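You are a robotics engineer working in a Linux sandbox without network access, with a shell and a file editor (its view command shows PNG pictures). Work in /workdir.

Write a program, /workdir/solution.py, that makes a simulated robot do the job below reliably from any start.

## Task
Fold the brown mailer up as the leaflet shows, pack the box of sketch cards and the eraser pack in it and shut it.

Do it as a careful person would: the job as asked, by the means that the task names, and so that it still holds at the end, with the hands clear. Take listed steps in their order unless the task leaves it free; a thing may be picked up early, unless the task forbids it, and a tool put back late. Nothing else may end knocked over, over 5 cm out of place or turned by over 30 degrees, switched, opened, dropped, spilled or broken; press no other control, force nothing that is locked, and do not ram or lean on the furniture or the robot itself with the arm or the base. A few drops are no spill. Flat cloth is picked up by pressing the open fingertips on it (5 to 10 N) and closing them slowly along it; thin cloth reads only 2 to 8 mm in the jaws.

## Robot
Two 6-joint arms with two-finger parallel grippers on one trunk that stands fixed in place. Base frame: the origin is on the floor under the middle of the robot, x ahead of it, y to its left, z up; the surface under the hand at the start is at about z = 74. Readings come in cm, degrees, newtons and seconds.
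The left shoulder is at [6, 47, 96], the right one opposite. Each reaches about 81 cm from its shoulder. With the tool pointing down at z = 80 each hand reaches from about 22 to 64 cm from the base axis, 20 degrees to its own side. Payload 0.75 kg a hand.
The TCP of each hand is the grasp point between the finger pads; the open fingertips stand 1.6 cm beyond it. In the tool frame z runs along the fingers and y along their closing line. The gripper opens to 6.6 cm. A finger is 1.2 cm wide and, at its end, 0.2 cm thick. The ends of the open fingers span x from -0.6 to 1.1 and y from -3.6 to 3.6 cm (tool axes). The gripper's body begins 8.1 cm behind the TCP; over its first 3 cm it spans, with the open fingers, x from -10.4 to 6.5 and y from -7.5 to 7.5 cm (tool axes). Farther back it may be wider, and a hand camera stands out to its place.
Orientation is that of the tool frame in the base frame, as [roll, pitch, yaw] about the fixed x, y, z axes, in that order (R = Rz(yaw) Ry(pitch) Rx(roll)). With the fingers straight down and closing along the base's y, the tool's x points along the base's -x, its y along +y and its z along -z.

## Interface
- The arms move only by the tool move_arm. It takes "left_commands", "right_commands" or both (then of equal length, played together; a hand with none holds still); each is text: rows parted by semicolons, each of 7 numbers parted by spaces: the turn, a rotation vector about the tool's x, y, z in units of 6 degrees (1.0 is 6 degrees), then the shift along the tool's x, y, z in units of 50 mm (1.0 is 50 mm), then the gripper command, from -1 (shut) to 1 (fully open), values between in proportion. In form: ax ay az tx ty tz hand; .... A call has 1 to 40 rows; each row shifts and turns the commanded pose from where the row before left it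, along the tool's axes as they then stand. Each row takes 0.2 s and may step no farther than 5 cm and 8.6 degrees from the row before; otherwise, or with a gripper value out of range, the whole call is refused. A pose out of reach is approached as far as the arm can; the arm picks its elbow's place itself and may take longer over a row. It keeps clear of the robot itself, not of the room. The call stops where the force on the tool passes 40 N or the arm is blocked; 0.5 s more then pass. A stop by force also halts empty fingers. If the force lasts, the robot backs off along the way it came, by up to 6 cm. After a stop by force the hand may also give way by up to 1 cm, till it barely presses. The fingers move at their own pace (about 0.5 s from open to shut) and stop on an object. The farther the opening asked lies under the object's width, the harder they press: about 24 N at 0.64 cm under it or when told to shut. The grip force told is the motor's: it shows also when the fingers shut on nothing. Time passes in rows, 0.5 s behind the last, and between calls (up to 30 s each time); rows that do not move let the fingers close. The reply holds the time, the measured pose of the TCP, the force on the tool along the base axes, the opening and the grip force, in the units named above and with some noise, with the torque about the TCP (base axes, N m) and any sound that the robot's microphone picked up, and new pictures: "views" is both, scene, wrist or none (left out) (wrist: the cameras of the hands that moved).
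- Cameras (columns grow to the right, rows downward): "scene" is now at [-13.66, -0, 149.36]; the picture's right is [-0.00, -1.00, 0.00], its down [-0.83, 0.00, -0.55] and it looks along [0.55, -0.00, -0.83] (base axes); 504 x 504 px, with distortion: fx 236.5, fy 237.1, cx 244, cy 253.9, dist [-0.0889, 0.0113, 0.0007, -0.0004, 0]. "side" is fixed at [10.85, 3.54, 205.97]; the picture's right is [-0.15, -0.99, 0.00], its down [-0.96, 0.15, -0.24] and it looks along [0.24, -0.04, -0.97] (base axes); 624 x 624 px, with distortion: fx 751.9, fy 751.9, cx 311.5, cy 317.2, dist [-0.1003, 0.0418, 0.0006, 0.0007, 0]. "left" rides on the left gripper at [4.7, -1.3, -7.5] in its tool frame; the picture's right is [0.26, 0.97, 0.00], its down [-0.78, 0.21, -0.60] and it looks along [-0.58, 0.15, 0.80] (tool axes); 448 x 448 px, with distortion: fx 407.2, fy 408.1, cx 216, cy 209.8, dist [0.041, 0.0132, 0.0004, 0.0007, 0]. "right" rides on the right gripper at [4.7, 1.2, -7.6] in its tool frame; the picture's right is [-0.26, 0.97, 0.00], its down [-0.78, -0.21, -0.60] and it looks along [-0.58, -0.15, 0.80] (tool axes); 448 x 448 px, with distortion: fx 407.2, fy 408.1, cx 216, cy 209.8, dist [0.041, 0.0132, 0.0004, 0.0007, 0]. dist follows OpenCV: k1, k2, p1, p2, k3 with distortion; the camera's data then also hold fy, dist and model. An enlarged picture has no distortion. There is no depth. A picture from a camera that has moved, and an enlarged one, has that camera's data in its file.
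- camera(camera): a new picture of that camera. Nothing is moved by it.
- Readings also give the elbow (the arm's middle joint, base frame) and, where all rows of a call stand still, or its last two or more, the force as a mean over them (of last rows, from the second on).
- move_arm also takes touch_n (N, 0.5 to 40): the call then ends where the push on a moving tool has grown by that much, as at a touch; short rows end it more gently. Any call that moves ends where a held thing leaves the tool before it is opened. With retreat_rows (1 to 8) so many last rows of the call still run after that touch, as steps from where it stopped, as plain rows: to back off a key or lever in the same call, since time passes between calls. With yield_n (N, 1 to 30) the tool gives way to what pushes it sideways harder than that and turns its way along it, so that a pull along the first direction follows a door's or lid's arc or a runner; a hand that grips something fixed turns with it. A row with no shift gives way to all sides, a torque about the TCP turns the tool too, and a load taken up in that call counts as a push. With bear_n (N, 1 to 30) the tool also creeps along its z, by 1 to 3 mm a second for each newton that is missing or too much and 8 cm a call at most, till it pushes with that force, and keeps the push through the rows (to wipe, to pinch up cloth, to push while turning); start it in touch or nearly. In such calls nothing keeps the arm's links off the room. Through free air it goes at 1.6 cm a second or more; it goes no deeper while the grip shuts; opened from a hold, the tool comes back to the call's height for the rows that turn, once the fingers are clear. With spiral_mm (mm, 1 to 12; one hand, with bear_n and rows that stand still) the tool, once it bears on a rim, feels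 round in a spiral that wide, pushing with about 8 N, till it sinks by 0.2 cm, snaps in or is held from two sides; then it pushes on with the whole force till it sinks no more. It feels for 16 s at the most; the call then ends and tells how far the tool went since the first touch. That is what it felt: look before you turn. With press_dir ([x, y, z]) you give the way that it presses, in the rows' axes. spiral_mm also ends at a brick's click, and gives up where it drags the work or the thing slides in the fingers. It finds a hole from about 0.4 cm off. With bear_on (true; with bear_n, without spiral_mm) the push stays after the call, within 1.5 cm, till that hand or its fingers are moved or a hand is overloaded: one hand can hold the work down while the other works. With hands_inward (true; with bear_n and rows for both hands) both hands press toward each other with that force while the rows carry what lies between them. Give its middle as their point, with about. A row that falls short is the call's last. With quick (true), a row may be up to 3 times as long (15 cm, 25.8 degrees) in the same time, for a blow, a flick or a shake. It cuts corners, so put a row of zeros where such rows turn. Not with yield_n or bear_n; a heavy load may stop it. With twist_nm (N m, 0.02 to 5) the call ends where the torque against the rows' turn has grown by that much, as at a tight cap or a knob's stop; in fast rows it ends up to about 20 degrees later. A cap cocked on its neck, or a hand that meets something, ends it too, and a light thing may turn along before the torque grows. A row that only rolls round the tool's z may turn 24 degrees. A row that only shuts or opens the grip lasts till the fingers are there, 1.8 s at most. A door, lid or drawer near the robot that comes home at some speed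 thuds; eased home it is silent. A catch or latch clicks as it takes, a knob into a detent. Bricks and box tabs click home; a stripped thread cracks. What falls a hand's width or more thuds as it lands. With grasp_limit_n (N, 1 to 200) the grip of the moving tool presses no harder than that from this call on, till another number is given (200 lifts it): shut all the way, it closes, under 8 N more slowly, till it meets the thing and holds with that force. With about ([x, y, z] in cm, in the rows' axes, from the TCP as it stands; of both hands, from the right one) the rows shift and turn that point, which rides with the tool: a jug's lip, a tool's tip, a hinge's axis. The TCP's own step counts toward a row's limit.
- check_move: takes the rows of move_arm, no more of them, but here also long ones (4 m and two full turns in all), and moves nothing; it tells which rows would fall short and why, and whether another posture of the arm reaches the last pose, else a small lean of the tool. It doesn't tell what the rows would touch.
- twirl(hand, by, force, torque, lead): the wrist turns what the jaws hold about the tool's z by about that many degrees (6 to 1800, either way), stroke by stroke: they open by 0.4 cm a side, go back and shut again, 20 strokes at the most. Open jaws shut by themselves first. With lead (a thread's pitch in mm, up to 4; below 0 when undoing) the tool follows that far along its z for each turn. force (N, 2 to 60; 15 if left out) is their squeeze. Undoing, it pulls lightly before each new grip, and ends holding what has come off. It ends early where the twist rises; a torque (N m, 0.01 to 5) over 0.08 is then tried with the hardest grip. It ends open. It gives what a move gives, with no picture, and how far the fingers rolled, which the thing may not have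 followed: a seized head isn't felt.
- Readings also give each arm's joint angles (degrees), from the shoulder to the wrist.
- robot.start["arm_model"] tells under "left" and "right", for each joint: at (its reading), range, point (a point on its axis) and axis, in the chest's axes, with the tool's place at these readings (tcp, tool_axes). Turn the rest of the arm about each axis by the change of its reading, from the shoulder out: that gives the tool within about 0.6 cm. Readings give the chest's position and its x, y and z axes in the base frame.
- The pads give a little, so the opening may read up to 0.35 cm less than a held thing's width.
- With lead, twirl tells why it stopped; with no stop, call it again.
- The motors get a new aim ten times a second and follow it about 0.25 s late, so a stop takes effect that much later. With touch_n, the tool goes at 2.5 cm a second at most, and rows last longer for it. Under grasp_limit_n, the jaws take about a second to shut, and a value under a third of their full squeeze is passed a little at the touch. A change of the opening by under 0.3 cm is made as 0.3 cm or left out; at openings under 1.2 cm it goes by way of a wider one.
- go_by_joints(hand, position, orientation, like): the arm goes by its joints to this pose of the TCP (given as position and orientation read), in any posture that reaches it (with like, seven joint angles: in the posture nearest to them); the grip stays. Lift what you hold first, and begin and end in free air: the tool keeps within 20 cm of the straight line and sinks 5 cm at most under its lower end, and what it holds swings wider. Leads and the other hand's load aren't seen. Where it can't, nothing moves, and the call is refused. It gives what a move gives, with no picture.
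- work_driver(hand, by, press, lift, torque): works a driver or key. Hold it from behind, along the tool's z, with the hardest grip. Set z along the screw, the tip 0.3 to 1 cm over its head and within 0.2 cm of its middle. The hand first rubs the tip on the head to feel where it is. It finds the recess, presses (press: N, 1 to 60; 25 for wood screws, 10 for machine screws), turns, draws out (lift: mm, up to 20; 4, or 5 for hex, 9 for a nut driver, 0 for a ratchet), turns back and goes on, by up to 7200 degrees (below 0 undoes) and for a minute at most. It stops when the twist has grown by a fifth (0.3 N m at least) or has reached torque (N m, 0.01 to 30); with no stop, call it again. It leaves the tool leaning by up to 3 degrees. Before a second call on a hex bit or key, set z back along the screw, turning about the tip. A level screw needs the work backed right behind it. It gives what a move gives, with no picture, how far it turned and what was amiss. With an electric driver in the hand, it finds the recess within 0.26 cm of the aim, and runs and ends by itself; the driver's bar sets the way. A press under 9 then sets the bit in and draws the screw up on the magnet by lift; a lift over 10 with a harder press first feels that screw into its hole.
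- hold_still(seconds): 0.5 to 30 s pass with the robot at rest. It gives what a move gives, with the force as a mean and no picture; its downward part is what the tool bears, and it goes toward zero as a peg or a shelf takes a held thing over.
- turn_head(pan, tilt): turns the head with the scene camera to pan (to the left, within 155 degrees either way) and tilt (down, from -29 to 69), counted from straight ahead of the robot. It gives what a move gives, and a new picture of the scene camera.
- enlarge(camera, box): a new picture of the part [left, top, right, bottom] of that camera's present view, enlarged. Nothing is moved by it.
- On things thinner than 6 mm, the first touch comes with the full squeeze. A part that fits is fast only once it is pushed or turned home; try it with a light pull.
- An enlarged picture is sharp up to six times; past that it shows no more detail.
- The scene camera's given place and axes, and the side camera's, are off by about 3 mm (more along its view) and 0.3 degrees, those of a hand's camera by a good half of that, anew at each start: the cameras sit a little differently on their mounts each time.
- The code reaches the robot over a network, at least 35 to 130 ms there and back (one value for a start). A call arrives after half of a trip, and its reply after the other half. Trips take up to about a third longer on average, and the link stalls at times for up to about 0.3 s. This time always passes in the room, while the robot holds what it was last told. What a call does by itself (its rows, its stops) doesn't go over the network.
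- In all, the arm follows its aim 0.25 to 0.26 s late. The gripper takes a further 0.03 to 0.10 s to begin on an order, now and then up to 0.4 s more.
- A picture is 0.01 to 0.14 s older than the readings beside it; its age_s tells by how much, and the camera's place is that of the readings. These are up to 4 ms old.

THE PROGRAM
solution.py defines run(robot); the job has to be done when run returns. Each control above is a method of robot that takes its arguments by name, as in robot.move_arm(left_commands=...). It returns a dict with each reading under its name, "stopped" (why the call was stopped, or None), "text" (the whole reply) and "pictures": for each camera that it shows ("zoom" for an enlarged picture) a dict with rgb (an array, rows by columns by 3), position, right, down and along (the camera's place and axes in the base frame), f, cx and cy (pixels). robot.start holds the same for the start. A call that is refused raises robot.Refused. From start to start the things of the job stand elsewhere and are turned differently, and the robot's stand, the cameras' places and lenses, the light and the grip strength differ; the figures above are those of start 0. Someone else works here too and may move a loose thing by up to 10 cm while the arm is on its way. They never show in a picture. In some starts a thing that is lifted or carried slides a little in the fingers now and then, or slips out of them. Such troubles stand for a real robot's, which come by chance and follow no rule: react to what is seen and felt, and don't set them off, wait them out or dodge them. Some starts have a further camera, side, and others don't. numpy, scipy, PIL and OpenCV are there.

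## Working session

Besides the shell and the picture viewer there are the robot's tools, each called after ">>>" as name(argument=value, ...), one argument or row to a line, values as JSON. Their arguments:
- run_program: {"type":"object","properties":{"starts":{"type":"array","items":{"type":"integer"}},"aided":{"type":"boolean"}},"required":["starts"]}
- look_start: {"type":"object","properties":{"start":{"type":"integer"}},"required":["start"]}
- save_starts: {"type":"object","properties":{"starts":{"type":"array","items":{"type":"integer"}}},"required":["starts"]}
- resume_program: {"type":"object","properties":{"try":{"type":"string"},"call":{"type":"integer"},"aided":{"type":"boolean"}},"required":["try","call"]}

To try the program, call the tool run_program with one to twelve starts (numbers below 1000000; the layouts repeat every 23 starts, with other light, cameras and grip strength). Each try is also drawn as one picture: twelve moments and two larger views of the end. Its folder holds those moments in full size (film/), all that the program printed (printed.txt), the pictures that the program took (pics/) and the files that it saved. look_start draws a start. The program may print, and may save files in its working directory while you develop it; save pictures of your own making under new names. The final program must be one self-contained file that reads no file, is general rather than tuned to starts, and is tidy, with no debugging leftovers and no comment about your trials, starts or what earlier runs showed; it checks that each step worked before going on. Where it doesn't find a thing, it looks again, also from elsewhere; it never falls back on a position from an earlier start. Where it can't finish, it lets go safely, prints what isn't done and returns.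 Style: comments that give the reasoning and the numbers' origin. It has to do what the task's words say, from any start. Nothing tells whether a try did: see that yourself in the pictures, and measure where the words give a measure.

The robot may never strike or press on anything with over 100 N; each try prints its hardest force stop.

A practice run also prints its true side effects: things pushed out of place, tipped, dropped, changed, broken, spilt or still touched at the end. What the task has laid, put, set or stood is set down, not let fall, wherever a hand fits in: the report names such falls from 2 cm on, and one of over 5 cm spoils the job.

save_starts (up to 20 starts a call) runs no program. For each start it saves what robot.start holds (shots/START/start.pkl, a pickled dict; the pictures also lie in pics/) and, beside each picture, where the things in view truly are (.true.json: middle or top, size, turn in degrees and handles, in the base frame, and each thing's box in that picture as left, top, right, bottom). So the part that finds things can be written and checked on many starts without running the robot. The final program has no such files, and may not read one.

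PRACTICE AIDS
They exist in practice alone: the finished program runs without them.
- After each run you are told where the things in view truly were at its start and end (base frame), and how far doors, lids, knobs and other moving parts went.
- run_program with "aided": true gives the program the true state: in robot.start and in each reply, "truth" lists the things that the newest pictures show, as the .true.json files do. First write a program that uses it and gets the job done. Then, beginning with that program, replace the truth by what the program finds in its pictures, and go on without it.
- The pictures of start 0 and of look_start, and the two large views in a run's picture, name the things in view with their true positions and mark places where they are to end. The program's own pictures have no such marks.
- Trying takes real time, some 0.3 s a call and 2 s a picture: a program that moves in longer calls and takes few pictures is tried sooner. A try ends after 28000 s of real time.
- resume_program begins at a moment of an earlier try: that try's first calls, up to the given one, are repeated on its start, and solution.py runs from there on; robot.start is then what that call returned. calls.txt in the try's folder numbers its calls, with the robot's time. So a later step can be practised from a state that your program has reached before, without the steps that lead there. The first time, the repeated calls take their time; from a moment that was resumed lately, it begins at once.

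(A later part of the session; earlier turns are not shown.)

View /workdir/pics/m.png

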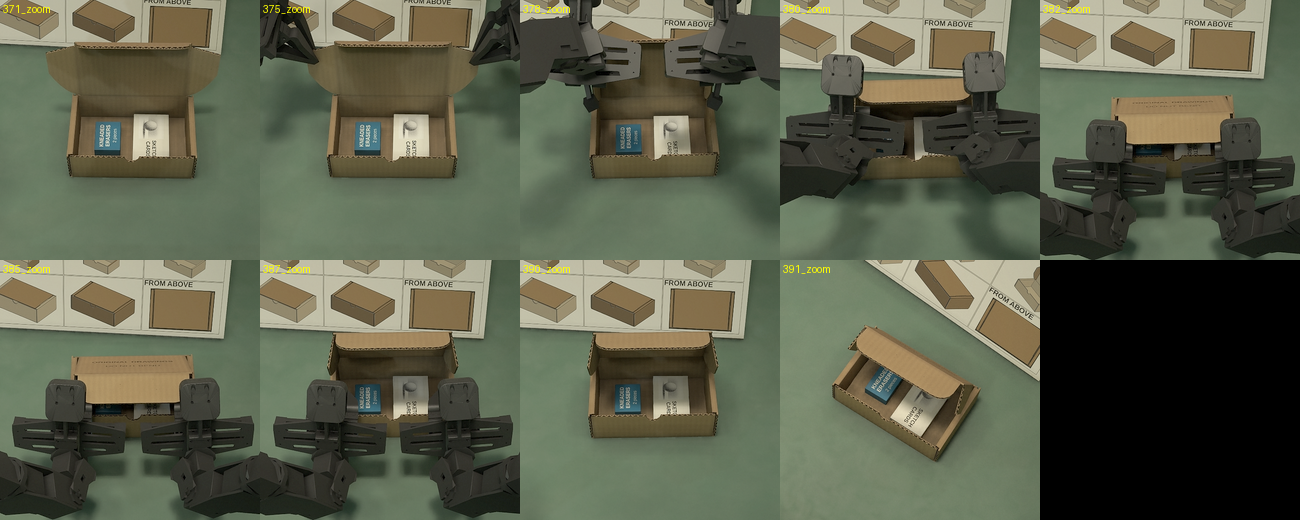

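```bash
cd /workdir && ls && wc -l src/* dev/* && cat src/a_geom.py src/b_model.py src/c_arm.py
```

```text
dev
pics
runs
shots
solution.py
src
start0
    82 src/a_geom.py
    79 src/b_model.py
   213 src/c_arm.py
   170 src/d_vision.py
   116 src/e_setup.py
   222 src/g_fold.py
    18 dev/an1.py
    13 dev/an2.py
    19 dev/an3.py
    18 dev/an4.py
    19 dev/an5.py
    89 dev/cal.pkl
    72 dev/dry.py
    24 dev/exp_pack.py
   104 dev/fake.py
    56 dev/flatfit.py
    85 dev/harness.py
    26 dev/lib0.py
    73 dev/lib1.py
     2 dev/log.sh
     3 dev/mk.sh
    59 dev/model.py
    21 dev/mont.py
    89 dev/plan.py
    21 dev/rect.py
  1693 total
import cv2
import numpy as np
from scipy.optimize import least_squares
from scipy.spatial.transform import Rotation

LEFT, RIGHT = 1, -1                     # a side is the sign of y (or v) on it
SIDES = (LEFT, RIGHT)
NAME = {LEFT: "left", RIGHT: "right"}
X, Y, Z = np.eye(3)


class Trouble(Exception):
    """A step did not work; the text says what is not done."""


# ---------------------------------------------------------------------------
# Geometry (cm and degrees; poses are 4 x 4 matrices)
# ---------------------------------------------------------------------------

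def sin(a):
    return np.sin(np.radians(a))


def cos(a):
    return np.cos(np.radians(a))


def norm(v):
    return float(np.linalg.norm(v))


def unit(v):
    return np.asarray(v, float) / norm(v)


def turn(axis, degrees):
    return cv2.Rodrigues(unit(axis) * np.radians(degrees))[0]


def turn_vector(R):
    """The rotation vector of R, in degrees."""
    return np.degrees(Rotation.from_matrix(R).as_rotvec())


def pose(p, R=np.eye(3)):
    T = np.eye(4)
    T[:3, :3], T[:3, 3] = R, p
    return T


def inv(T):
    return pose(-T[:3, :3].T @ T[:3, 3], T[:3, :3].T)


def apply(T, points):
    return np.asarray(points, float) @ T[:3, :3].T + T[:3, 3]


def about(point, R):
    """The motion that turns by R about a point."""
    return pose(point - R @ np.asarray(point, float), R)


def nudge(x, centre=np.zeros(3)):
    """A shift x[:3] with a turn by the rotation vector x[3:6] about centre."""
    R = cv2.Rodrigues(np.radians(np.asarray(x[3:6], float)))[0]
    return pose(x[:3] + centre - R @ centre, R)


def flat_pose(x, y, z, yaw):
    return pose([x, y, z], turn(Z, yaw))


def yaw_of(T):
    return float(np.degrees(np.arctan2(T[1, 0], T[0, 0])))


def between(A, B, f):
    R = cv2.Rodrigues(np.radians(turn_vector(A[:3, :3].T @ B[:3, :3])) * f)[0]
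    return pose(A[:3, 3] + (B[:3, 3] - A[:3, 3]) * f, A[:3, :3] @ R)


# ---------------------------------------------------------------------------
# The mailer. Its frame lies on the table under the middle of the floor:
# u from the front wall to the lid, v to the left, w up. The outline was
# measured in an enlarged picture of the flat blank, to about 0.3 mm.
# ---------------------------------------------------------------------------

CARD = 0.25             # thickness of the board
HALF_U = 5.9            # middle of the floor to the front and back creases
HALF_V = 9.3            # middle of the floor to the side creases
WALL = 5.3              # height of the walls
EAR_V = 9.0             # the ears' creases
LID = 11.45             # lid, from its hinge to the crease of the tuck flap
WING_V = 8.27           # the lid wings' creases


class Panel:
    def __init__(self, parent, hinge, axis, outline):
        self.parent = parent
        self.hinge = np.array([*hinge, CARD / 2])
        self.axis = np.array(axis, float)       # positive angles fold the panel in
        self.outline = np.array(outline, float)


def make_panels():
    """Panels by name, each after its parent; those of one side as (name, side)."""
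    def both_v(half):
        return half + [(u, -v) for u, v in half[::-1]]

    def both_u(half):
        return half + [(-u, v) for u, v in half[::-1]]

    panels = {
        "floor": Panel(None, (0, 0), Z, both_v([(-HALF_U, HALF_V), (HALF_U, HALF_V)])),
        "front": Panel("floor", (-HALF_U, 0), Y, both_v(
            [(-5.9, 9.0), (-11.2, 9.0), (-11.2, 1.1), (-10.65, 0.95), (-10.25, 0.55), (-10.1, 0.01)])),
        "back": Panel("floor", (HALF_U, 0), -Y, both_v([(5.9, 9.0), (11.2, 9.0)])),
        "lid": Panel("back", (11.2, 0), -Y, both_v([(11.2, 8.27), (22.65, 8.27)])),
        "tuck": Panel("lid", (22.65, 0), -Y, both_v(
            [(22.65, 7.73), (25.14, 7.73), (25.95, 7.56), (26.67, 7.1), (27.15, 6.4), (27.33, 5.52)])),
    }
    ear = [(6.2, 9.0), (6.2, 14.02), (6.57, 14.42), (9.4, 14.42), (10.8, 11.97), (11.0, 9.0)]
    for s in SIDES:
        for name, parent, crease, outline in (
                ("outer", "floor", HALF_V, both_u([(5.9, 9.3), (6.06, 9.9), (6.06, 14.65)])),
                ("rim", ("outer", s), 14.65, both_u([(5.62, 14.65), (5.62, 15.3)])),
                ("inner", ("rim", s), 15.3, both_u(
                    [(5.62, 15.3), (5.33, 20.35), (4.3, 20.35), (4.05, 20.66), (2.15, 20.66), (1.9, 20.35)])),
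                ("front ear", "front", EAR_V, [(-u, v) for u, v in ear]),
                ("back ear", "back", EAR_V, ear),
                ("wing", "lid", WING_V,
                 [(11.45, 8.27), (11.58, 8.9), (11.97, 9.62), (12.64, 10.36), (13.7, 11.18), (14.9, 11.9),
                  (16.3, 12.56), (20.43, 12.56), (22.0, 8.27)])):
            panels[name, s] = Panel(parent, (0, s * crease), s * X, np.array(outline) * [1, s])
    return panels


PANELS = make_panels()
SLOTS = [np.array([(1.87, 8.43), (4.3, 8.43), (4.3, 8.89), (1.87, 8.89)]) * [a, b]
         for a in (1, -1) for b in (1, -1)]


def panel_frames(angles):
    """For each panel, the motion from where it lies in the flat blank to where it is folded."""
    frames = {}
    for name, panel in PANELS.items():
        frames[name] = np.eye(4) if panel.parent is None else \
            frames[panel.parent] @ about(panel.hinge, turn(panel.axis, angles.get(name, 0.0)))
    return frames


def folded(name, angles, u, v, above=0.0):
    """Where a point of a panel lies when folded; above counts from the middle of the board."""
    return apply(panel_frames(angles)[name], [u, v, CARD / 2 + above])


def lift(outline, w):
    return np.c_[outline, np.full(len(outline), w)]


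# ---------------------------------------------------------------------------
# The arms
# ---------------------------------------------------------------------------

TIP = pose([0.25, 0.0, 1.55])   # the middle of the fingertips, in the tool frame
OPEN = 6.6
DOWN = np.diag([-1.0, 1.0, -1.0])
# Measured on the arms: friction leaves each joint so many degrees behind its aim,
# the arm's weight puts it off by so many more, and it gives one radian to so many N m.
JOINT_LAG = np.array([0.28, 0.66, 0.45, 0.13, 0.12, 0.35])
JOINT_SAG = np.array([0.0, -0.6, 0.1, 0.0, -0.3, 0.0])
JOINT_STIFFNESS = np.array([65, 230, 220, 20, 95, 8])


def aim(side, out=0.0, back=0.0, spin=0.0):
    """A hand's orientation, mirrored for the right hand.

    From fingers down and closing along v, the hand spins about the vertical
    (at -90 the fingers close along u and the hand camera looks inward). Then
    the wrist leans back (to +u) and out (to the hand's own side).
    """
    return turn(X, -side * out) @ turn(Y, back) @ turn(Z, side * spin) @ DOWN


def mirrored(side, T):
    """The pose for either hand that matches the left hand's pose T."""
    return np.diag([1, side, 1, 1]) @ T @ np.diag([1, side, 1, 1])


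def shifted(T, by):
    return pose(by) @ T


class Hand:
    """One arm. Its poses are those of the fingertips' middle, where they truly are."""

    def __init__(self, side, start):
        self.side, self.name = side, NAME[side]
        model = start["arm_model"][self.name]
        chest = pose(start["chest position"], np.array(start["chest axes"]).T)
        self.real = [k for k, axis in enumerate(model["axis"]) if norm(axis) > 0.5]
        self.at = np.array(model["at"])[self.real]
        self.limits = np.array(model["range"])[self.real]
        self.points = apply(chest, model["point"])[self.real]
        self.axes = np.array([unit(model["axis"][k]) for k in self.real]) @ chest[:3, :3].T
        tool = Rotation.from_matrix(np.array(model["tool_axes"]).T).as_matrix()
        self.home = chest @ pose(model["tcp"], tool) @ TIP
        self.offsets = np.zeros(6)      # true joint angles minus their readings
        self.mount = np.eye(4)          # the hand camera's true pose in the frame of its given one
        self.opening = start[self.name + "_opening"]
        self.sag = JOINT_SAG.copy()
        self.read(start)
        self.adopt(self.forward(self.q_read + self.sag))

    def forward(self, q, jacobian=False):
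        T, axes, points = np.eye(4), [], []
        for axis, point, angle in zip(self.axes, self.points, q - self.at):
            axes.append(T[:3, :3] @ axis)
            points.append(apply(T, point))
            T = T @ about(point, turn(axis, angle))
        T = T @ self.home
        if not jacobian:
            return T
        return T, np.vstack([np.cross(axes, T[:3, 3] - np.array(points)).T, np.array(axes).T])

    def inverse(self, goal, q):
        """The joint angles near q that reach goal, or come closest (damped Newton steps)."""
        weight = np.array([1, 1, 1, 20, 20, 20])        # a radian counts as the hand's length
        for _ in range(60):
            T, J = self.forward(q, True)
            miss = weight * np.r_[goal[:3, 3] - T[:3, 3], np.radians(turn_vector(goal[:3, :3] @ T[:3, :3].T))]
            if norm(miss) < 1e-3:
                break
            J = J * weight[:, None]
            step = np.linalg.solve(J.T @ J + (0.02 + norm(miss)) * np.eye(6), J.T @ miss)
            q = q + np.degrees(step) * min(1.0, 0.3 / np.abs(step).max())
        return q

    def swing(self, goal):
        """Waypoints to goal, on a straight line, that turn the hand the way round that its joints allow."""
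        start, first = self.goal, self.q_goal + self.offsets
        last = first
        for f in (0.25, 0.5, 0.75, 1):
            last = self.inverse(between(start, goal, f), last)
        if last[4] < 0:                 # the wrist's other posture
            last = last * [1, 1, 1, 1, -1, 1] + [0, 0, 0, 180, 0, 180]
        last = self.inverse(goal, (last + 180) % 360 - 180)
        count = int(np.abs(last - first).max() / 25) + 1
        return [pose(between(start, goal, f)[:3, 3], self.forward(first + (last - first) * f)[:3, :3])
                for f in (np.arange(count) + 1) / count]

    def read(self, reply):
        R = Rotation.from_euler("xyz", reply[self.name + "_orientation"], degrees=True).as_matrix()
        self.reading = pose(reply[self.name + "_position"], R) @ TIP
        # The pose is given more finely than the joint angles.
        self.q_read = self.inverse(self.reading, np.array(reply[self.name + "_joint angles"])[self.real])
        self.width = reply[self.name + "_opening"]
        self.force = np.array(reply[self.name + "_force"])

    def adopt(self, sent):
        """Go on from the present pose; sent is the pose that the robot takes for commanded."""
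        self.sent, self.q_goal = sent, self.q_read
        self.way, self.push = np.zeros(6), np.zeros(3)

    @property
    def now(self):
        return self.forward(self.q_read + self.offsets)

    @property
    def goal(self):
        return self.forward(self.q_goal + self.offsets)

    @property
    def lag(self):
        """From where the fingertips are to where they are meant to be."""
        return self.goal[:3, 3] - self.now[:3, 3]

    def command(self, goal, opening, push):
        """The pose to ask for, so that the fingertips get to goal and push with a force there.

        Each joint is aimed ahead by its friction, its sag and its share of the push.
        """
        q = self.inverse(goal, self.q_goal + self.offsets) - self.offsets
        self.way = np.clip(self.way + (q - self.q_goal) / 0.1, -1, 1)
        torques = push @ self.forward(q + self.offsets, True)[1][:3] / 100
        self.q_goal, self.opening, self.push = q, opening, push
        return self.forward(q + self.sag + JOINT_LAG * self.way + np.degrees(torques / JOINT_STIFFNESS))


def row(A, B, opening):
    """The row of move_arm that takes the fingertips from A to B."""
    step = TIP @ inv(A) @ B @ inv(TIP)
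    return [*turn_vector(step[:3, :3]) / 6, *step[:3, 3] / 5, np.clip(2 * opening / OPEN - 1, -1, 1)]


def finger(T, opening, way):
    """The hand's pose that puts one finger, the one on the side of the direction way, at T."""
    return T @ pose([0, -np.sign(T[:3, 1] @ way) * opening / 2, 0])


class Arms:
    def __init__(self, robot):
        self.robot = robot
        self.hands = {s: Hand(s, robot.start) for s in SIDES}
        self.heard = ""

    def __getitem__(self, side):
        return self.hands[side]

    def move(self, paths, grip=None, push=None, speed=3.5, rest=0, free=False, **options):
        """Move the hands through their waypoints together, by up to speed cm a row.

        paths gives each moving side a pose or a list of them. grip gives sides the
        opening, and push the force that they are to exert, as one value or one for
        each waypoint; both last till they are changed. After a move that ends free,
        what is left of the miss is taken for sag.
        """
        def listed(value):
            return value if isinstance(value, list) else [value]

        grip, push = grip or {}, push or {}
        sides = [s for s in SIDES if s in paths or s in grip or s in push]
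        tracks = {s: [[self[s].goal] + listed(paths.get(s, [])), [self[s].push] + listed(push.get(s, [])),
                      [self[s].opening] + listed(grip.get(s, []))] for s in sides}
        rows = {s: [] for s in sides}
        for k in range(max(2, *(len(p) for s in sides for p in tracks[s])) - 1):
            ends = {s: [p[min(i, len(p) - 1)] for p in tracks[s] for i in (k, k + 1)] for s in sides}
            count = max(max(norm(B[:3, 3] - A[:3, 3]) / speed, norm(G - F) / 6, abs(b - a) / 2.5,
                            norm(turn_vector(A[:3, :3].T @ B[:3, :3])) / min(6.5, 8 * speed))
                        for A, B, F, G, a, b in ends.values())
            count = max(1, int(np.ceil(count - 1e-6)))
            for s, (A, B, F, G, a, b) in ends.items():
                rows[s] += [(between(A, B, f), a + (b - a) * f, F + (G - F) * f) for f in (np.arange(count) + 1) / count]
        reply = self.play({s: r + r[-1:] * (rest + free) for s, r in rows.items()}, options)
        for s in sides if free else ():
            self[s].sag = self[s].sag + 0.4 * np.clip(self[s].q_goal - self[s].q_read, -0.6, 0.6)
        return reply

    def play(self, stages, options):
        """Send stages (pose, opening, push) as rows, 40 to a call; a row may span 5 cm and 8.6 degrees."""
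        sides, rows = list(stages), []
        for stage in zip(*stages.values()):
            legs = [(rows[-1][k][0] if rows else self[s].sent, self[s].command(*stage[k]), stage[k][1])
                    for k, s in enumerate(sides)]
            parts = 1 + int(max(max(norm(r[:3]) / 1.4, norm(r[3:6]) / 0.97) for r in (row(*leg) for leg in legs)))
            rows += [[(between(A, B, (n + 1) / parts), opening) for A, B, opening in legs] for n in range(parts)]
        for first in range(0, len(rows), 40):
            batch, commands = rows[first:first + 40], {}
            for k, s in enumerate(sides):
                starts = [self[s].sent] + [r[k][0] for r in batch]
                commands[NAME[s] + "_commands"] = "; ".join(
                    " ".join("%.5f" % n for n in row(A, *r[k])) for A, r in zip(starts, batch))
            try:
                reply = self.robot.move_arm(**commands, **options)
            except self.robot.Refused as refusal:
                for s in sides:
                    self[s].adopt(self[s].sent)
                raise Trouble("a move was refused: %s" % refusal)
            for k, s in enumerate(sides):
                self[s].sent = batch[-1][k][0]
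            self.take(reply, sides)
        return reply

    def take(self, reply, moved):
        for hand in self.hands.values():
            hand.read(reply)
        cut = [s for s in moved if reply["stopped"] or any(k.startswith(NAME[s] + " hand") for k in reply)]
        for s in cut:
            self[s].adopt(self[s].reading)
        if cut:
            raise Trouble("a move was cut short: %s" % (reply["stopped"] or [v for k, v in reply.items() if " hand" in k]))
```

```bash
cd /workdir && cat src/e_setup.py src/g_fold.py
```

```text
# ---------------------------------------------------------------------------
# Finding the blank and calibrating on it
# ---------------------------------------------------------------------------

TABLE = 74.0


class Setup:
    def __init__(self, robot):
        self.robot = robot
        self.arms = Arms(robot)
        self.M = None                   # the mailer's pose
        self.angles = {}                # its creases' angles
        self.head_fix = np.eye(4)       # the scene camera's true pose in the frame of its given one

    def place(self, side, u, v, w, R):
        """A hand pose in the mailer's frame; v counts toward the given side."""
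        return self.M @ pose([u, side * v, w], R)

    def parked(self, side):
        return pose([32, side * 27, 100], aim(side, 10, 0, -60))

    def park(self, *sides):
        self.arms.move({s: self.arms[s].swing(self.parked(s)) for s in sides or SIDES})

    def leave(self, side, *ways, **options):
        """Go by some waypoints to the parking place, without turning the hand further."""
        last = ways[-1] if ways else self.arms[side].goal
        self.arms.move({side: [*ways, pose(self.parked(side)[:3, 3], last[:3, :3])]}, **options)

    def come(self, ways, opening):
        """Turn each hand at its parking place, then go through its waypoints, which lie in free air."""
        turns = {s: self.arms[s].swing(pose(self.parked(s)[:3, 3], ways[s][0][:3, :3])) for s in ways}
        count = max(map(len, turns.values()))
        self.arms.move({s: turns[s] + turns[s][-1:] * (count - len(turns[s])) + ways[s] for s in ways},
                       grip={s: opening for s in ways}, free=True)

    def zoom(self, point, half):
        """An enlarged scene picture that spans half cm to each side of a point."""
        Q = apply(inv(self.head.given), point)
        x, y = self.head.pixels(Q)
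        d = half / Q[2] * self.head.f[0]
        x, y = np.clip([x, y], d, self.head.size - d)
        reply = self.robot.enlarge(camera="scene", box=[int(round(n)) for n in (x - d, y - d, x + d, y + d)])
        view = View(reply["pictures"]["zoom"])
        view.pose = view.given @ self.head_fix
        return view

    def hand_view(self, side, reply=None):
        hand = self.arms[side]
        reply = reply or self.robot.camera(camera=hand.name)
        view = View(reply["pictures"][hand.name])
        view.q, view.on_hand = hand.q_read, inv(hand.reading) @ view.given
        view.pose = hand.now @ view.on_hand @ hand.mount
        return view

    def begin(self):
        self.arms.move({s: pose(np.maximum(self.arms[s].now[:3, 3], [-99, -99, 100]), self.arms[s].now[:3, :3])
                        for s in SIDES}, grip={s: OPEN for s in SIDES})
        self.park()
        self.head = View(self.robot.turn_head(pan=0, tilt=54)["pictures"]["scene"])

    def find_blank(self):
        rough = seek_blank(self.zoom([42, 0, TABLE], 42), TABLE)
        if rough is None:
            raise Trouble("the flat mailer was not found")
        view = self.zoom(apply(rough, [7, 0, 0]), 25)
        C, edges = fit_blank(view, inv(view.pose) @ rough, slide=15)
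        P, px, n = edges
        fit = least_squares(lambda x: ((view.project(apply(flat_pose(x[0], x[1], TABLE, x[2]), P)) - px) * n).sum(1),
                            [rough[0, 3], rough[1, 3], yaw_of(rough)], loss="cauchy")
        self.M = flat_pose(fit.x[0], fit.x[1], TABLE, fit.x[2])
        return view, edges

    def calibrate(self):
        scene, scene_edges = self.find_blank()
        shots = []
        middle = self.M[:3, 3]
        for s in SIDES:
            for u, v, height, out, back, spin in ((2, 9, 21, 8, -5, 25), (4, 6, 15, 32, -12, -25), (1, 5, 22, 5, 0, -55),
                                                  (0, 6, 12, 15, -22, -95), (-2, 8, 17, 20, 8, -140), (2, 9, 14, 5, 20, -100)):
                R = aim(s, out, back, spin)
                look = R @ [-0.58, 0, 0.8]
                target = middle + [u, s * v, 0]
                target[1] = s * max(s * target[1], 3)
                tip = target + look * (height + 8) / look[2] - R @ [4.7, 0, -9.1]
                tip[0] = np.clip(tip[0], 26, 44)
                tip[1] = s * np.clip(s * tip[1], 0, 20)
                view = self.hand_view(s, self.arms.move({s: pose(tip, R)}, free=True, views="wrist"))
                C, edges = fit_blank(view, inv(view.pose) @ self.M, slide=70)
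                if len(edges[0]) > 80:
                    shots.append((s, view, edges))
            self.park(s)

        def misses(x):
            M = flat_pose(*x[:2], TABLE, x[2])
            out = []
            for s, view, (P, px, n) in shots + [(0, scene, scene_edges)]:
                if s:
                    k = 9 if s == LEFT else 21
                    camera = self.arms[s].forward(view.q + x[k:k + 6]) @ view.on_hand @ nudge(x[k + 6:k + 12])
                else:
                    camera = view.given @ nudge(x[3:9])
                out.append(((view.pixels(apply(inv(camera) @ M, P[::2])) - px[::2]) * n[::2]).sum(1) * 0.3)
            spread = np.r_[.3, .3, .6, .3, .3, .3, np.tile([1, .3, .3, 3, 3, 3, .15, .15, .4, .2, .2, .2], 2)]
            return np.concatenate(out + [x[3:] / spread])

        x = np.r_[self.M[:2, 3], yaw_of(self.M), np.zeros(30)]
        x = least_squares(misses, x, max_nfev=12).x
        fit = least_squares(misses, x, loss="soft_l1", max_nfev=12)
        x = fit.x
        self.M, self.head_fix = flat_pose(*x[:2], TABLE, x[2]), nudge(x[3:9])
        for s, k in ((LEFT, 9), (RIGHT, 21)):
            self.arms[s].offsets, self.arms[s].mount = x[k:k + 6], nudge(x[k + 6:k + 12])


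# ---------------------------------------------------------------------------
# Folding
# ---------------------------------------------------------------------------

def blend(x, table):
    """Interpolate the rows of a table by its first column."""
    table = np.array(table, float)
    return [np.interp(x, table[:, 0], column) for column in table[:, 1:].T]


def steps(a, b, size=10):
    return list(np.linspace(a, b, int(np.ceil(abs(b - a) / size)) + 1))


class Fold(Setup):
    def along(self, side, u, v, w):
        """A vector in the mailer's frame; v counts toward the given side."""
        return self.M[:3, :3] @ [u, side * v, w]

    def hold(self, side, T, opening=OPEN, force=14):
        """Press the fingertips down at T."""
        self.come({side: [shifted(T, 9 * Z), shifted(T, 1.2 * Z)]}, opening)
        self.arms.move({side: [T, T]}, push={side: [0 * Z, -force * Z]}, speed=0.6)

    def unhold(self, side):
        T = self.arms[side].goal
        self.leave(side, T, shifted(T, 1.2 * Z), shifted(T, 8 * Z - 3 * T[:3, 2]), push={side: 0 * Z})

    def drag(self, goal, spots):
        """Slide the mailer to the pose goal, with one hand pressed on it at each spot."""
        starts = {s: self.place(s, *spots[s], CARD, aim(s, 18, 0, 0)) for s in SIDES}
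        self.come({s: [shifted(T, 8 * Z), shifted(T, Z)] for s, T in starts.items()}, 0)
        self.arms.move({s: [T, T] for s, T in starts.items()}, push={s: [0 * Z, -7 * Z] for s in SIDES}, speed=0.5)
        motion = goal @ inv(self.M)
        ends = {s: apply(motion, self.arms[s].now[:3, 3]) for s in SIDES}
        self.arms.move({s: [between(np.eye(4), motion, f) @ T for f in (0.25, 0.5, 0.75, 1)]
                        for s, T in starts.items()}, speed=0.8)
        for _ in range(3):          # friction holds the soft arms back
            miss = {s: (ends[s] - self.arms[s].now[:3, 3]) * [1, 1, 0] for s in SIDES}
            if max(map(norm, miss.values())) < 0.12:
                break
            self.arms.move({s: shifted(self.arms[s].goal, miss[s]) for s in SIDES}, speed=0.3)
        slack = {s: shifted(self.arms[s].goal, -self.arms[s].lag * [1, 1, 0]) for s in SIDES}
        self.arms.move({s: [T, T, shifted(T, Z), shifted(T, 8 * Z)] for s, T in slack.items()},
                       push={s: [-7 * Z, 0 * Z] for s in SIDES})
        self.park()

    def pry(self, side, u, crease, edge, top, force=3.5):
        """Raise a flat panel that points to the side by the friction of a fingertip on its edge."""
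        opening, outward = 4.2, self.along(side, 0, 1, 0)

        def at(angle, beyond=0.0):
            tip = apply(about([u, crease, CARD / 2], turn(X, angle)), [u, edge + beyond, 0.0])
            return finger(self.place(side, *tip, aim(side, 10 - 0.7 * angle, 0, 0)), opening, outward)

        self.come({side: [shifted(at(0, 0.6), 8 * Z), shifted(at(0, 0.6), Z)]}, opening)
        self.arms.move({side: [at(0, 0.6), at(0, 0.6), at(0), at(0)]}, speed=0.3,
                       push={side: [0 * Z, -2 * Z, -2 * Z, -force * outward]})
        angles = steps(0, top, 4)
        self.arms.move({side: [at(a) for a in angles]}, speed=0.25,
                       push={side: [self.along(side, 0, -force * cos(a), -force * sin(a)) for a in angles]})
        S(self, side); T_(self, 'pried')
        self.arms.move({side: [at(top), at(top, 1.0)]}, push={side: 0 * Z}, speed=0.5)
        self.leave(side, shifted(at(top, 1.5), 6 * Z))

    def raise_wall(self, side, name, peak):
        """Take the front or back wall by the ear that is pried up, and bend it over to the angle peak."""
        end, ear = (1 if name == "back" else -1), (name + " ear", LEFT)

        grasp = [3.7, 1.6]              # the fingertips' distance from the wall's crease and from the ear's

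        @noted(self, lambda wall: {name: wall, (ear[0], side): blend(wall, EAR_BEND)[0]})
        def at(wall):
            F = panel_frames({name: wall, ear: blend(wall, EAR_BEND)[0]})[ear]
            R = turn(Z, -end * 36) @ np.array([[end, 0, 0], [0, 0, -1], [0, end, 0]])
            return self.M @ mirrored(side, F @ pose([end * (HALF_U + grasp[0]), EAR_V + grasp[1], CARD / 2], R))

        @noted(self, lambda wall, bend, *more: {name: wall, (ear[0], side): bend})
        def scoop(wall, bend, u, depth, opening, under=0.0):
            tip = folded(ear, {name: wall, ear: bend}, end * u, EAR_V + depth, -CARD / 2 - under)
            tip = apply(self.M, np.maximum(tip, [-99, 0, 0.3]) * [1, side, 1])
            return finger(pose(tip, at(30)[:3, :3]), opening, -Z)

        def load(wall):
            return 2.5 * self.along(side, -end * sin(wall), 0, cos(wall))

        start = scoop(0, 0, 8.4, 6.3, 3.5)
        self.come({side: [shifted(start, 8 * Z), shifted(start, 0.8 * Z)]}, 3.5)
        self.arms.move({side: [start, scoop(0, 0, 8.4, 4.6, 3.5), scoop(0, 20, 8.5, 4.3, 3.5, 0.3),
                               scoop(0, 36, 8.7, 4.0, 3.5, 0.1), scoop(0, 38, 9.6, 1.6, 3.5, 0.1),
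                               scoop(4, 36, 9.6, 1.6, 2.2), scoop(16, 33, 9.6, 1.6, 1.5), scoop(30, 30, 9.6, 1.6, 1.3), at(30)]},
                       grip={side: [3.5] * 5 + [2.2, 1.5, 1.3, 0]}, push={side: [0 * Z] * 5 + [load(0), load(30)]},
                       speed=0.4, rest=2)
        S(self, side); T_(self, 'pinched')
        for first, last in ((30, 55), (55, 90)):
            self.arms.move({side: [at(a) for a in steps(first, last)]}, speed=0.6,
                           push={side: [load(a) for a in steps(first, last)]})
            # The ear slips in the fingers while it lines up with them.
            u, v, w = apply(inv(self.M), self.arms[side].now[:3, 3]) * [end, side, 1] - [HALF_U, EAR_V, CARD / 2]
            grasp[:] = u * cos(last) + w * sin(last), v / cos(blend(last, EAR_BEND)[0])
        self.arms.move({side: at(90)}, push={side: -3 * Z})
        self.unhold(-side)
        self.arms.move({side: [at(a) for a in steps(90, peak)]}, speed=0.6)
        self.robot.hold_still(seconds=14)
        S(self, side); T_(self, 'peak')
        self.arms.move({side: [at(a) for a in steps(peak, 138)]}, speed=0.6)
        self.arms.move({}, grip={side: 1.0}, rest=2)
        self.arms.move({}, grip={side: 0}, rest=2)
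        self.arms.move({side: [at(a) for a in steps(138, 88)]}, speed=0.6)
        S(self, side); T_(self, 'back')
        self.arms.move({side: [at(88)] * 2}, push={side: 0 * Z}, grip={side: [0, 3.5]}, rest=1)
        self.leave(side, at(88) @ pose(-8 * Z))

    def fold_ear(self, side, name):
        """Sweep an ear round with one finger and pinch it flat against its wall."""
        end, ear, wall = (1 if name == "back" else -1), (name + " ear", LEFT), self.angles[name]

        def gap(bend):
            return np.interp(bend, (90, 120, 150), (4.4, 3.6, 2.3))

        @noted(self, lambda bend: {(ear[0], side): max(bend, 0)})
        def at(bend):
            height, radius, lean = blend(bend, ((60, 1.5, 4.0, 45), (140, 2.9, 2.8, 59 if name == "back" else 45)))
            tip = folded(ear, {name: wall, ear: bend}, end * (HALF_U + height), EAR_V + radius, -CARD)
            R = turn(Y, end * (90 - wall)) @ aim(LEFT, lean, 0, -90)
            return self.M @ mirrored(side, finger(pose(tip, R), gap(bend), -end * X))

        first = min(self.angles.get((ear[0], side), 0), 60) - 25
        self.come({side: [shifted(at(first) @ pose(-6 * Z), 5 * Z), at(first) @ pose(-5 * Z)]}, gap(0))
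        bends = steps(first, 150, 15)
        self.arms.move({side: [at(b) for b in bends]}, grip={side: [gap(b) for b in bends]}, speed=0.8)
        S(self, side); T_(self, 'swept')
        self.arms.move({}, grip={side: 0}, rest=3)
        S(self, side); T_(self, 'flat')
        bends = steps(150, 75, 15)
        self.arms.move({side: [at(b) for b in bends]}, grip={side: [gap(b) for b in bends]}, speed=0.8)
        self.leave(side, at(75) @ pose(-9 * Z))
        self.angles[ear[0], side] = 92

    def lift_side(self, side, top=85):
        """Bend a side wall up, so that it stays well clear of the table.

        The other hand tilts the blank by its front wall, to let a finger in under the edge.
        """
        other, opening = -side, 3.5

        @noted(self, lambda angle, *more: {("outer", side): angle})
        def at(angle, beyond=0.0):
            radius, lean = blend(angle, ((0, 9.9, 42), (40, 8.8, 40), (85, 8.5, 25)))
            tip = [-3.2, HALF_V + (radius + beyond) * cos(angle), max(0.4, radius * sin(angle))]
            return finger(self.place(side, *tip, aim(side, lean, 0, 0)), opening, -Z)

        wall = self.place(other, -HALF_U, 2.5, 2.8, aim(other, 10, 0, 90))
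        tilted = shifted(about(wall[:3, 3], turn(self.along(side, side, 0, 0), 3)) @ wall, 1.5 * Z)
        self.come({other: [shifted(wall, 8 * Z), wall], side: [shifted(at(0, 2.6), 8 * Z), at(0, 2.6)]}, opening)
        self.arms.move({}, grip={other: 0}, rest=2)
        self.arms.move({other: tilted}, speed=0.4)
        S(self, side, other); T_(self, 'tilted')
        self.arms.move({side: at(0)}, speed=0.5)
        self.arms.move({side: [at(10), at(20)], other: wall}, push={other: [0 * Z, -6 * Z]}, speed=0.5)
        S(self, side, other); T_(self, 'under')
        self.arms.move({side: [at(a) for a in steps(20, top)]}, speed=0.8)
        S(self, side, other); T_(self, 'top')
        self.arms.move({side: [at(a) for a in steps(top, 30)] + [at(30) @ pose(-5 * Z)]}, speed=1.5)
        self.arms.move({}, grip={other: opening}, push={other: 0 * Z}, rest=1)
        self.arms.move({s: [shifted(self.arms[s].goal, 8 * Z), pose(self.parked(s)[:3, 3], self.arms[s].goal[:3, :3])]
                        for s in SIDES})

    def roll_side(self, side):
        """Stand a side wall up, roll its inner half over the ears and pinch it till its tabs click in.

        The upper finger leads the inner wall round; from half way the lower one holds the outer wall upright.
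        """
        def creases(wall, roll, side=LEFT):
            rim = np.interp(roll, (0, 20, 113, 180), (0, 11, 99, 95))       # the rim's crease gives first
            return {("outer", side): wall, ("rim", side): rim, ("inner", side): roll - rim}

        def touch(wall, roll):
            return folded(("inner", LEFT), creases(wall, roll), -2.4, 15.3 + 4.1, -CARD)

        @noted(self, lambda wall, roll, *more: creases(wall, roll, side))
        def at(wall, roll, lean, twist, opening):
            T = pose(touch(wall, roll), aim(LEFT, lean, 0, twist - 180))
            return self.M @ mirrored(side, finger(T, opening, Z - Y))

        first = self.angles["outer", side] - 12
        way = [(a, *blend(a, ((first, 0, 50, 85, 1.3), (first + 20, 15, 48, 75, 1.3), (90, 20, 36, 40, 6.0))))
               for a in steps(first, 90)]
        for roll in steps(35, 165, 13):
            _, v, w = touch(90, roll)
            lean = np.clip(np.degrees(np.arctan2(w - 3.2, 9.5 - v)), 0, 30)
            twist = np.interp(lean, (15, 30), (0, 24))
            way.append((90, roll, lean, twist, 6.0 if roll < 75 else min(6.2, (9.5 - v) / cos(lean) / cos(twist))))
        start = at(*way[0])
        self.come({side: [shifted(start, self.along(side, 0, 5, 8)), shifted(start, self.along(side, 0, 4, 0))]}, 1.3)
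        for part in (way[:-11], way[-11:-6], way[-6:-3], way[-3:]):
            # The lower finger has to rub down the outer wall, against about 7 N.
            self.arms.move({side: [at(*p) for p in part]}, grip={side: [p[-1] for p in part]}, speed=0.6,
                           push={side: [-np.interp(p[1], (90, 135), (0, 7)) * Z for p in part]})
            S(self, side); T_(self, 'roll %s' % (np.array(part[-1]),))

        def rocked(lean):
            return self.place(side, -2.4, 8.97, 1.3, aim(side, lean, 0, 180))

        self.arms.move({side: rocked(-3)}, grip={side: 2.0}, push={side: 0 * Z}, speed=0.4)
        S(self, side); T_(self, 'ready')
        for _ in range(3):
            self.arms.move({}, grip={side: 0}, rest=1)
            self.arms.move({side: rocked(5)}, push={side: 2 * Z}, speed=0.25, rest=2)
            S(self, side); T_(self, 'pinched')
            if self.arms[side].width < 1.2:
                break
            self.arms.move({side: rocked(-3)}, grip={side: self.arms[side].width + 0.3}, push={side: 0 * Z}, speed=0.4)
        self.arms.move({side: rocked(-6)}, push={side: -6 * Z}, speed=0.25, rest=2)
        S(self, side); T_(self, 'seated')
        self.arms.move({side: rocked(0)}, grip={side: 1.6}, push={side: 0 * Z}, rest=2)
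        S(self, side); T_(self, 'opened')
        self.arms.move({}, grip={side: 3}, rest=1)
        self.leave(side, rocked(0) @ pose(-10 * Z))


EAR_BEND = [(30, 29), (60, 17), (90, 2), (120, -14), (150, -28)]
```

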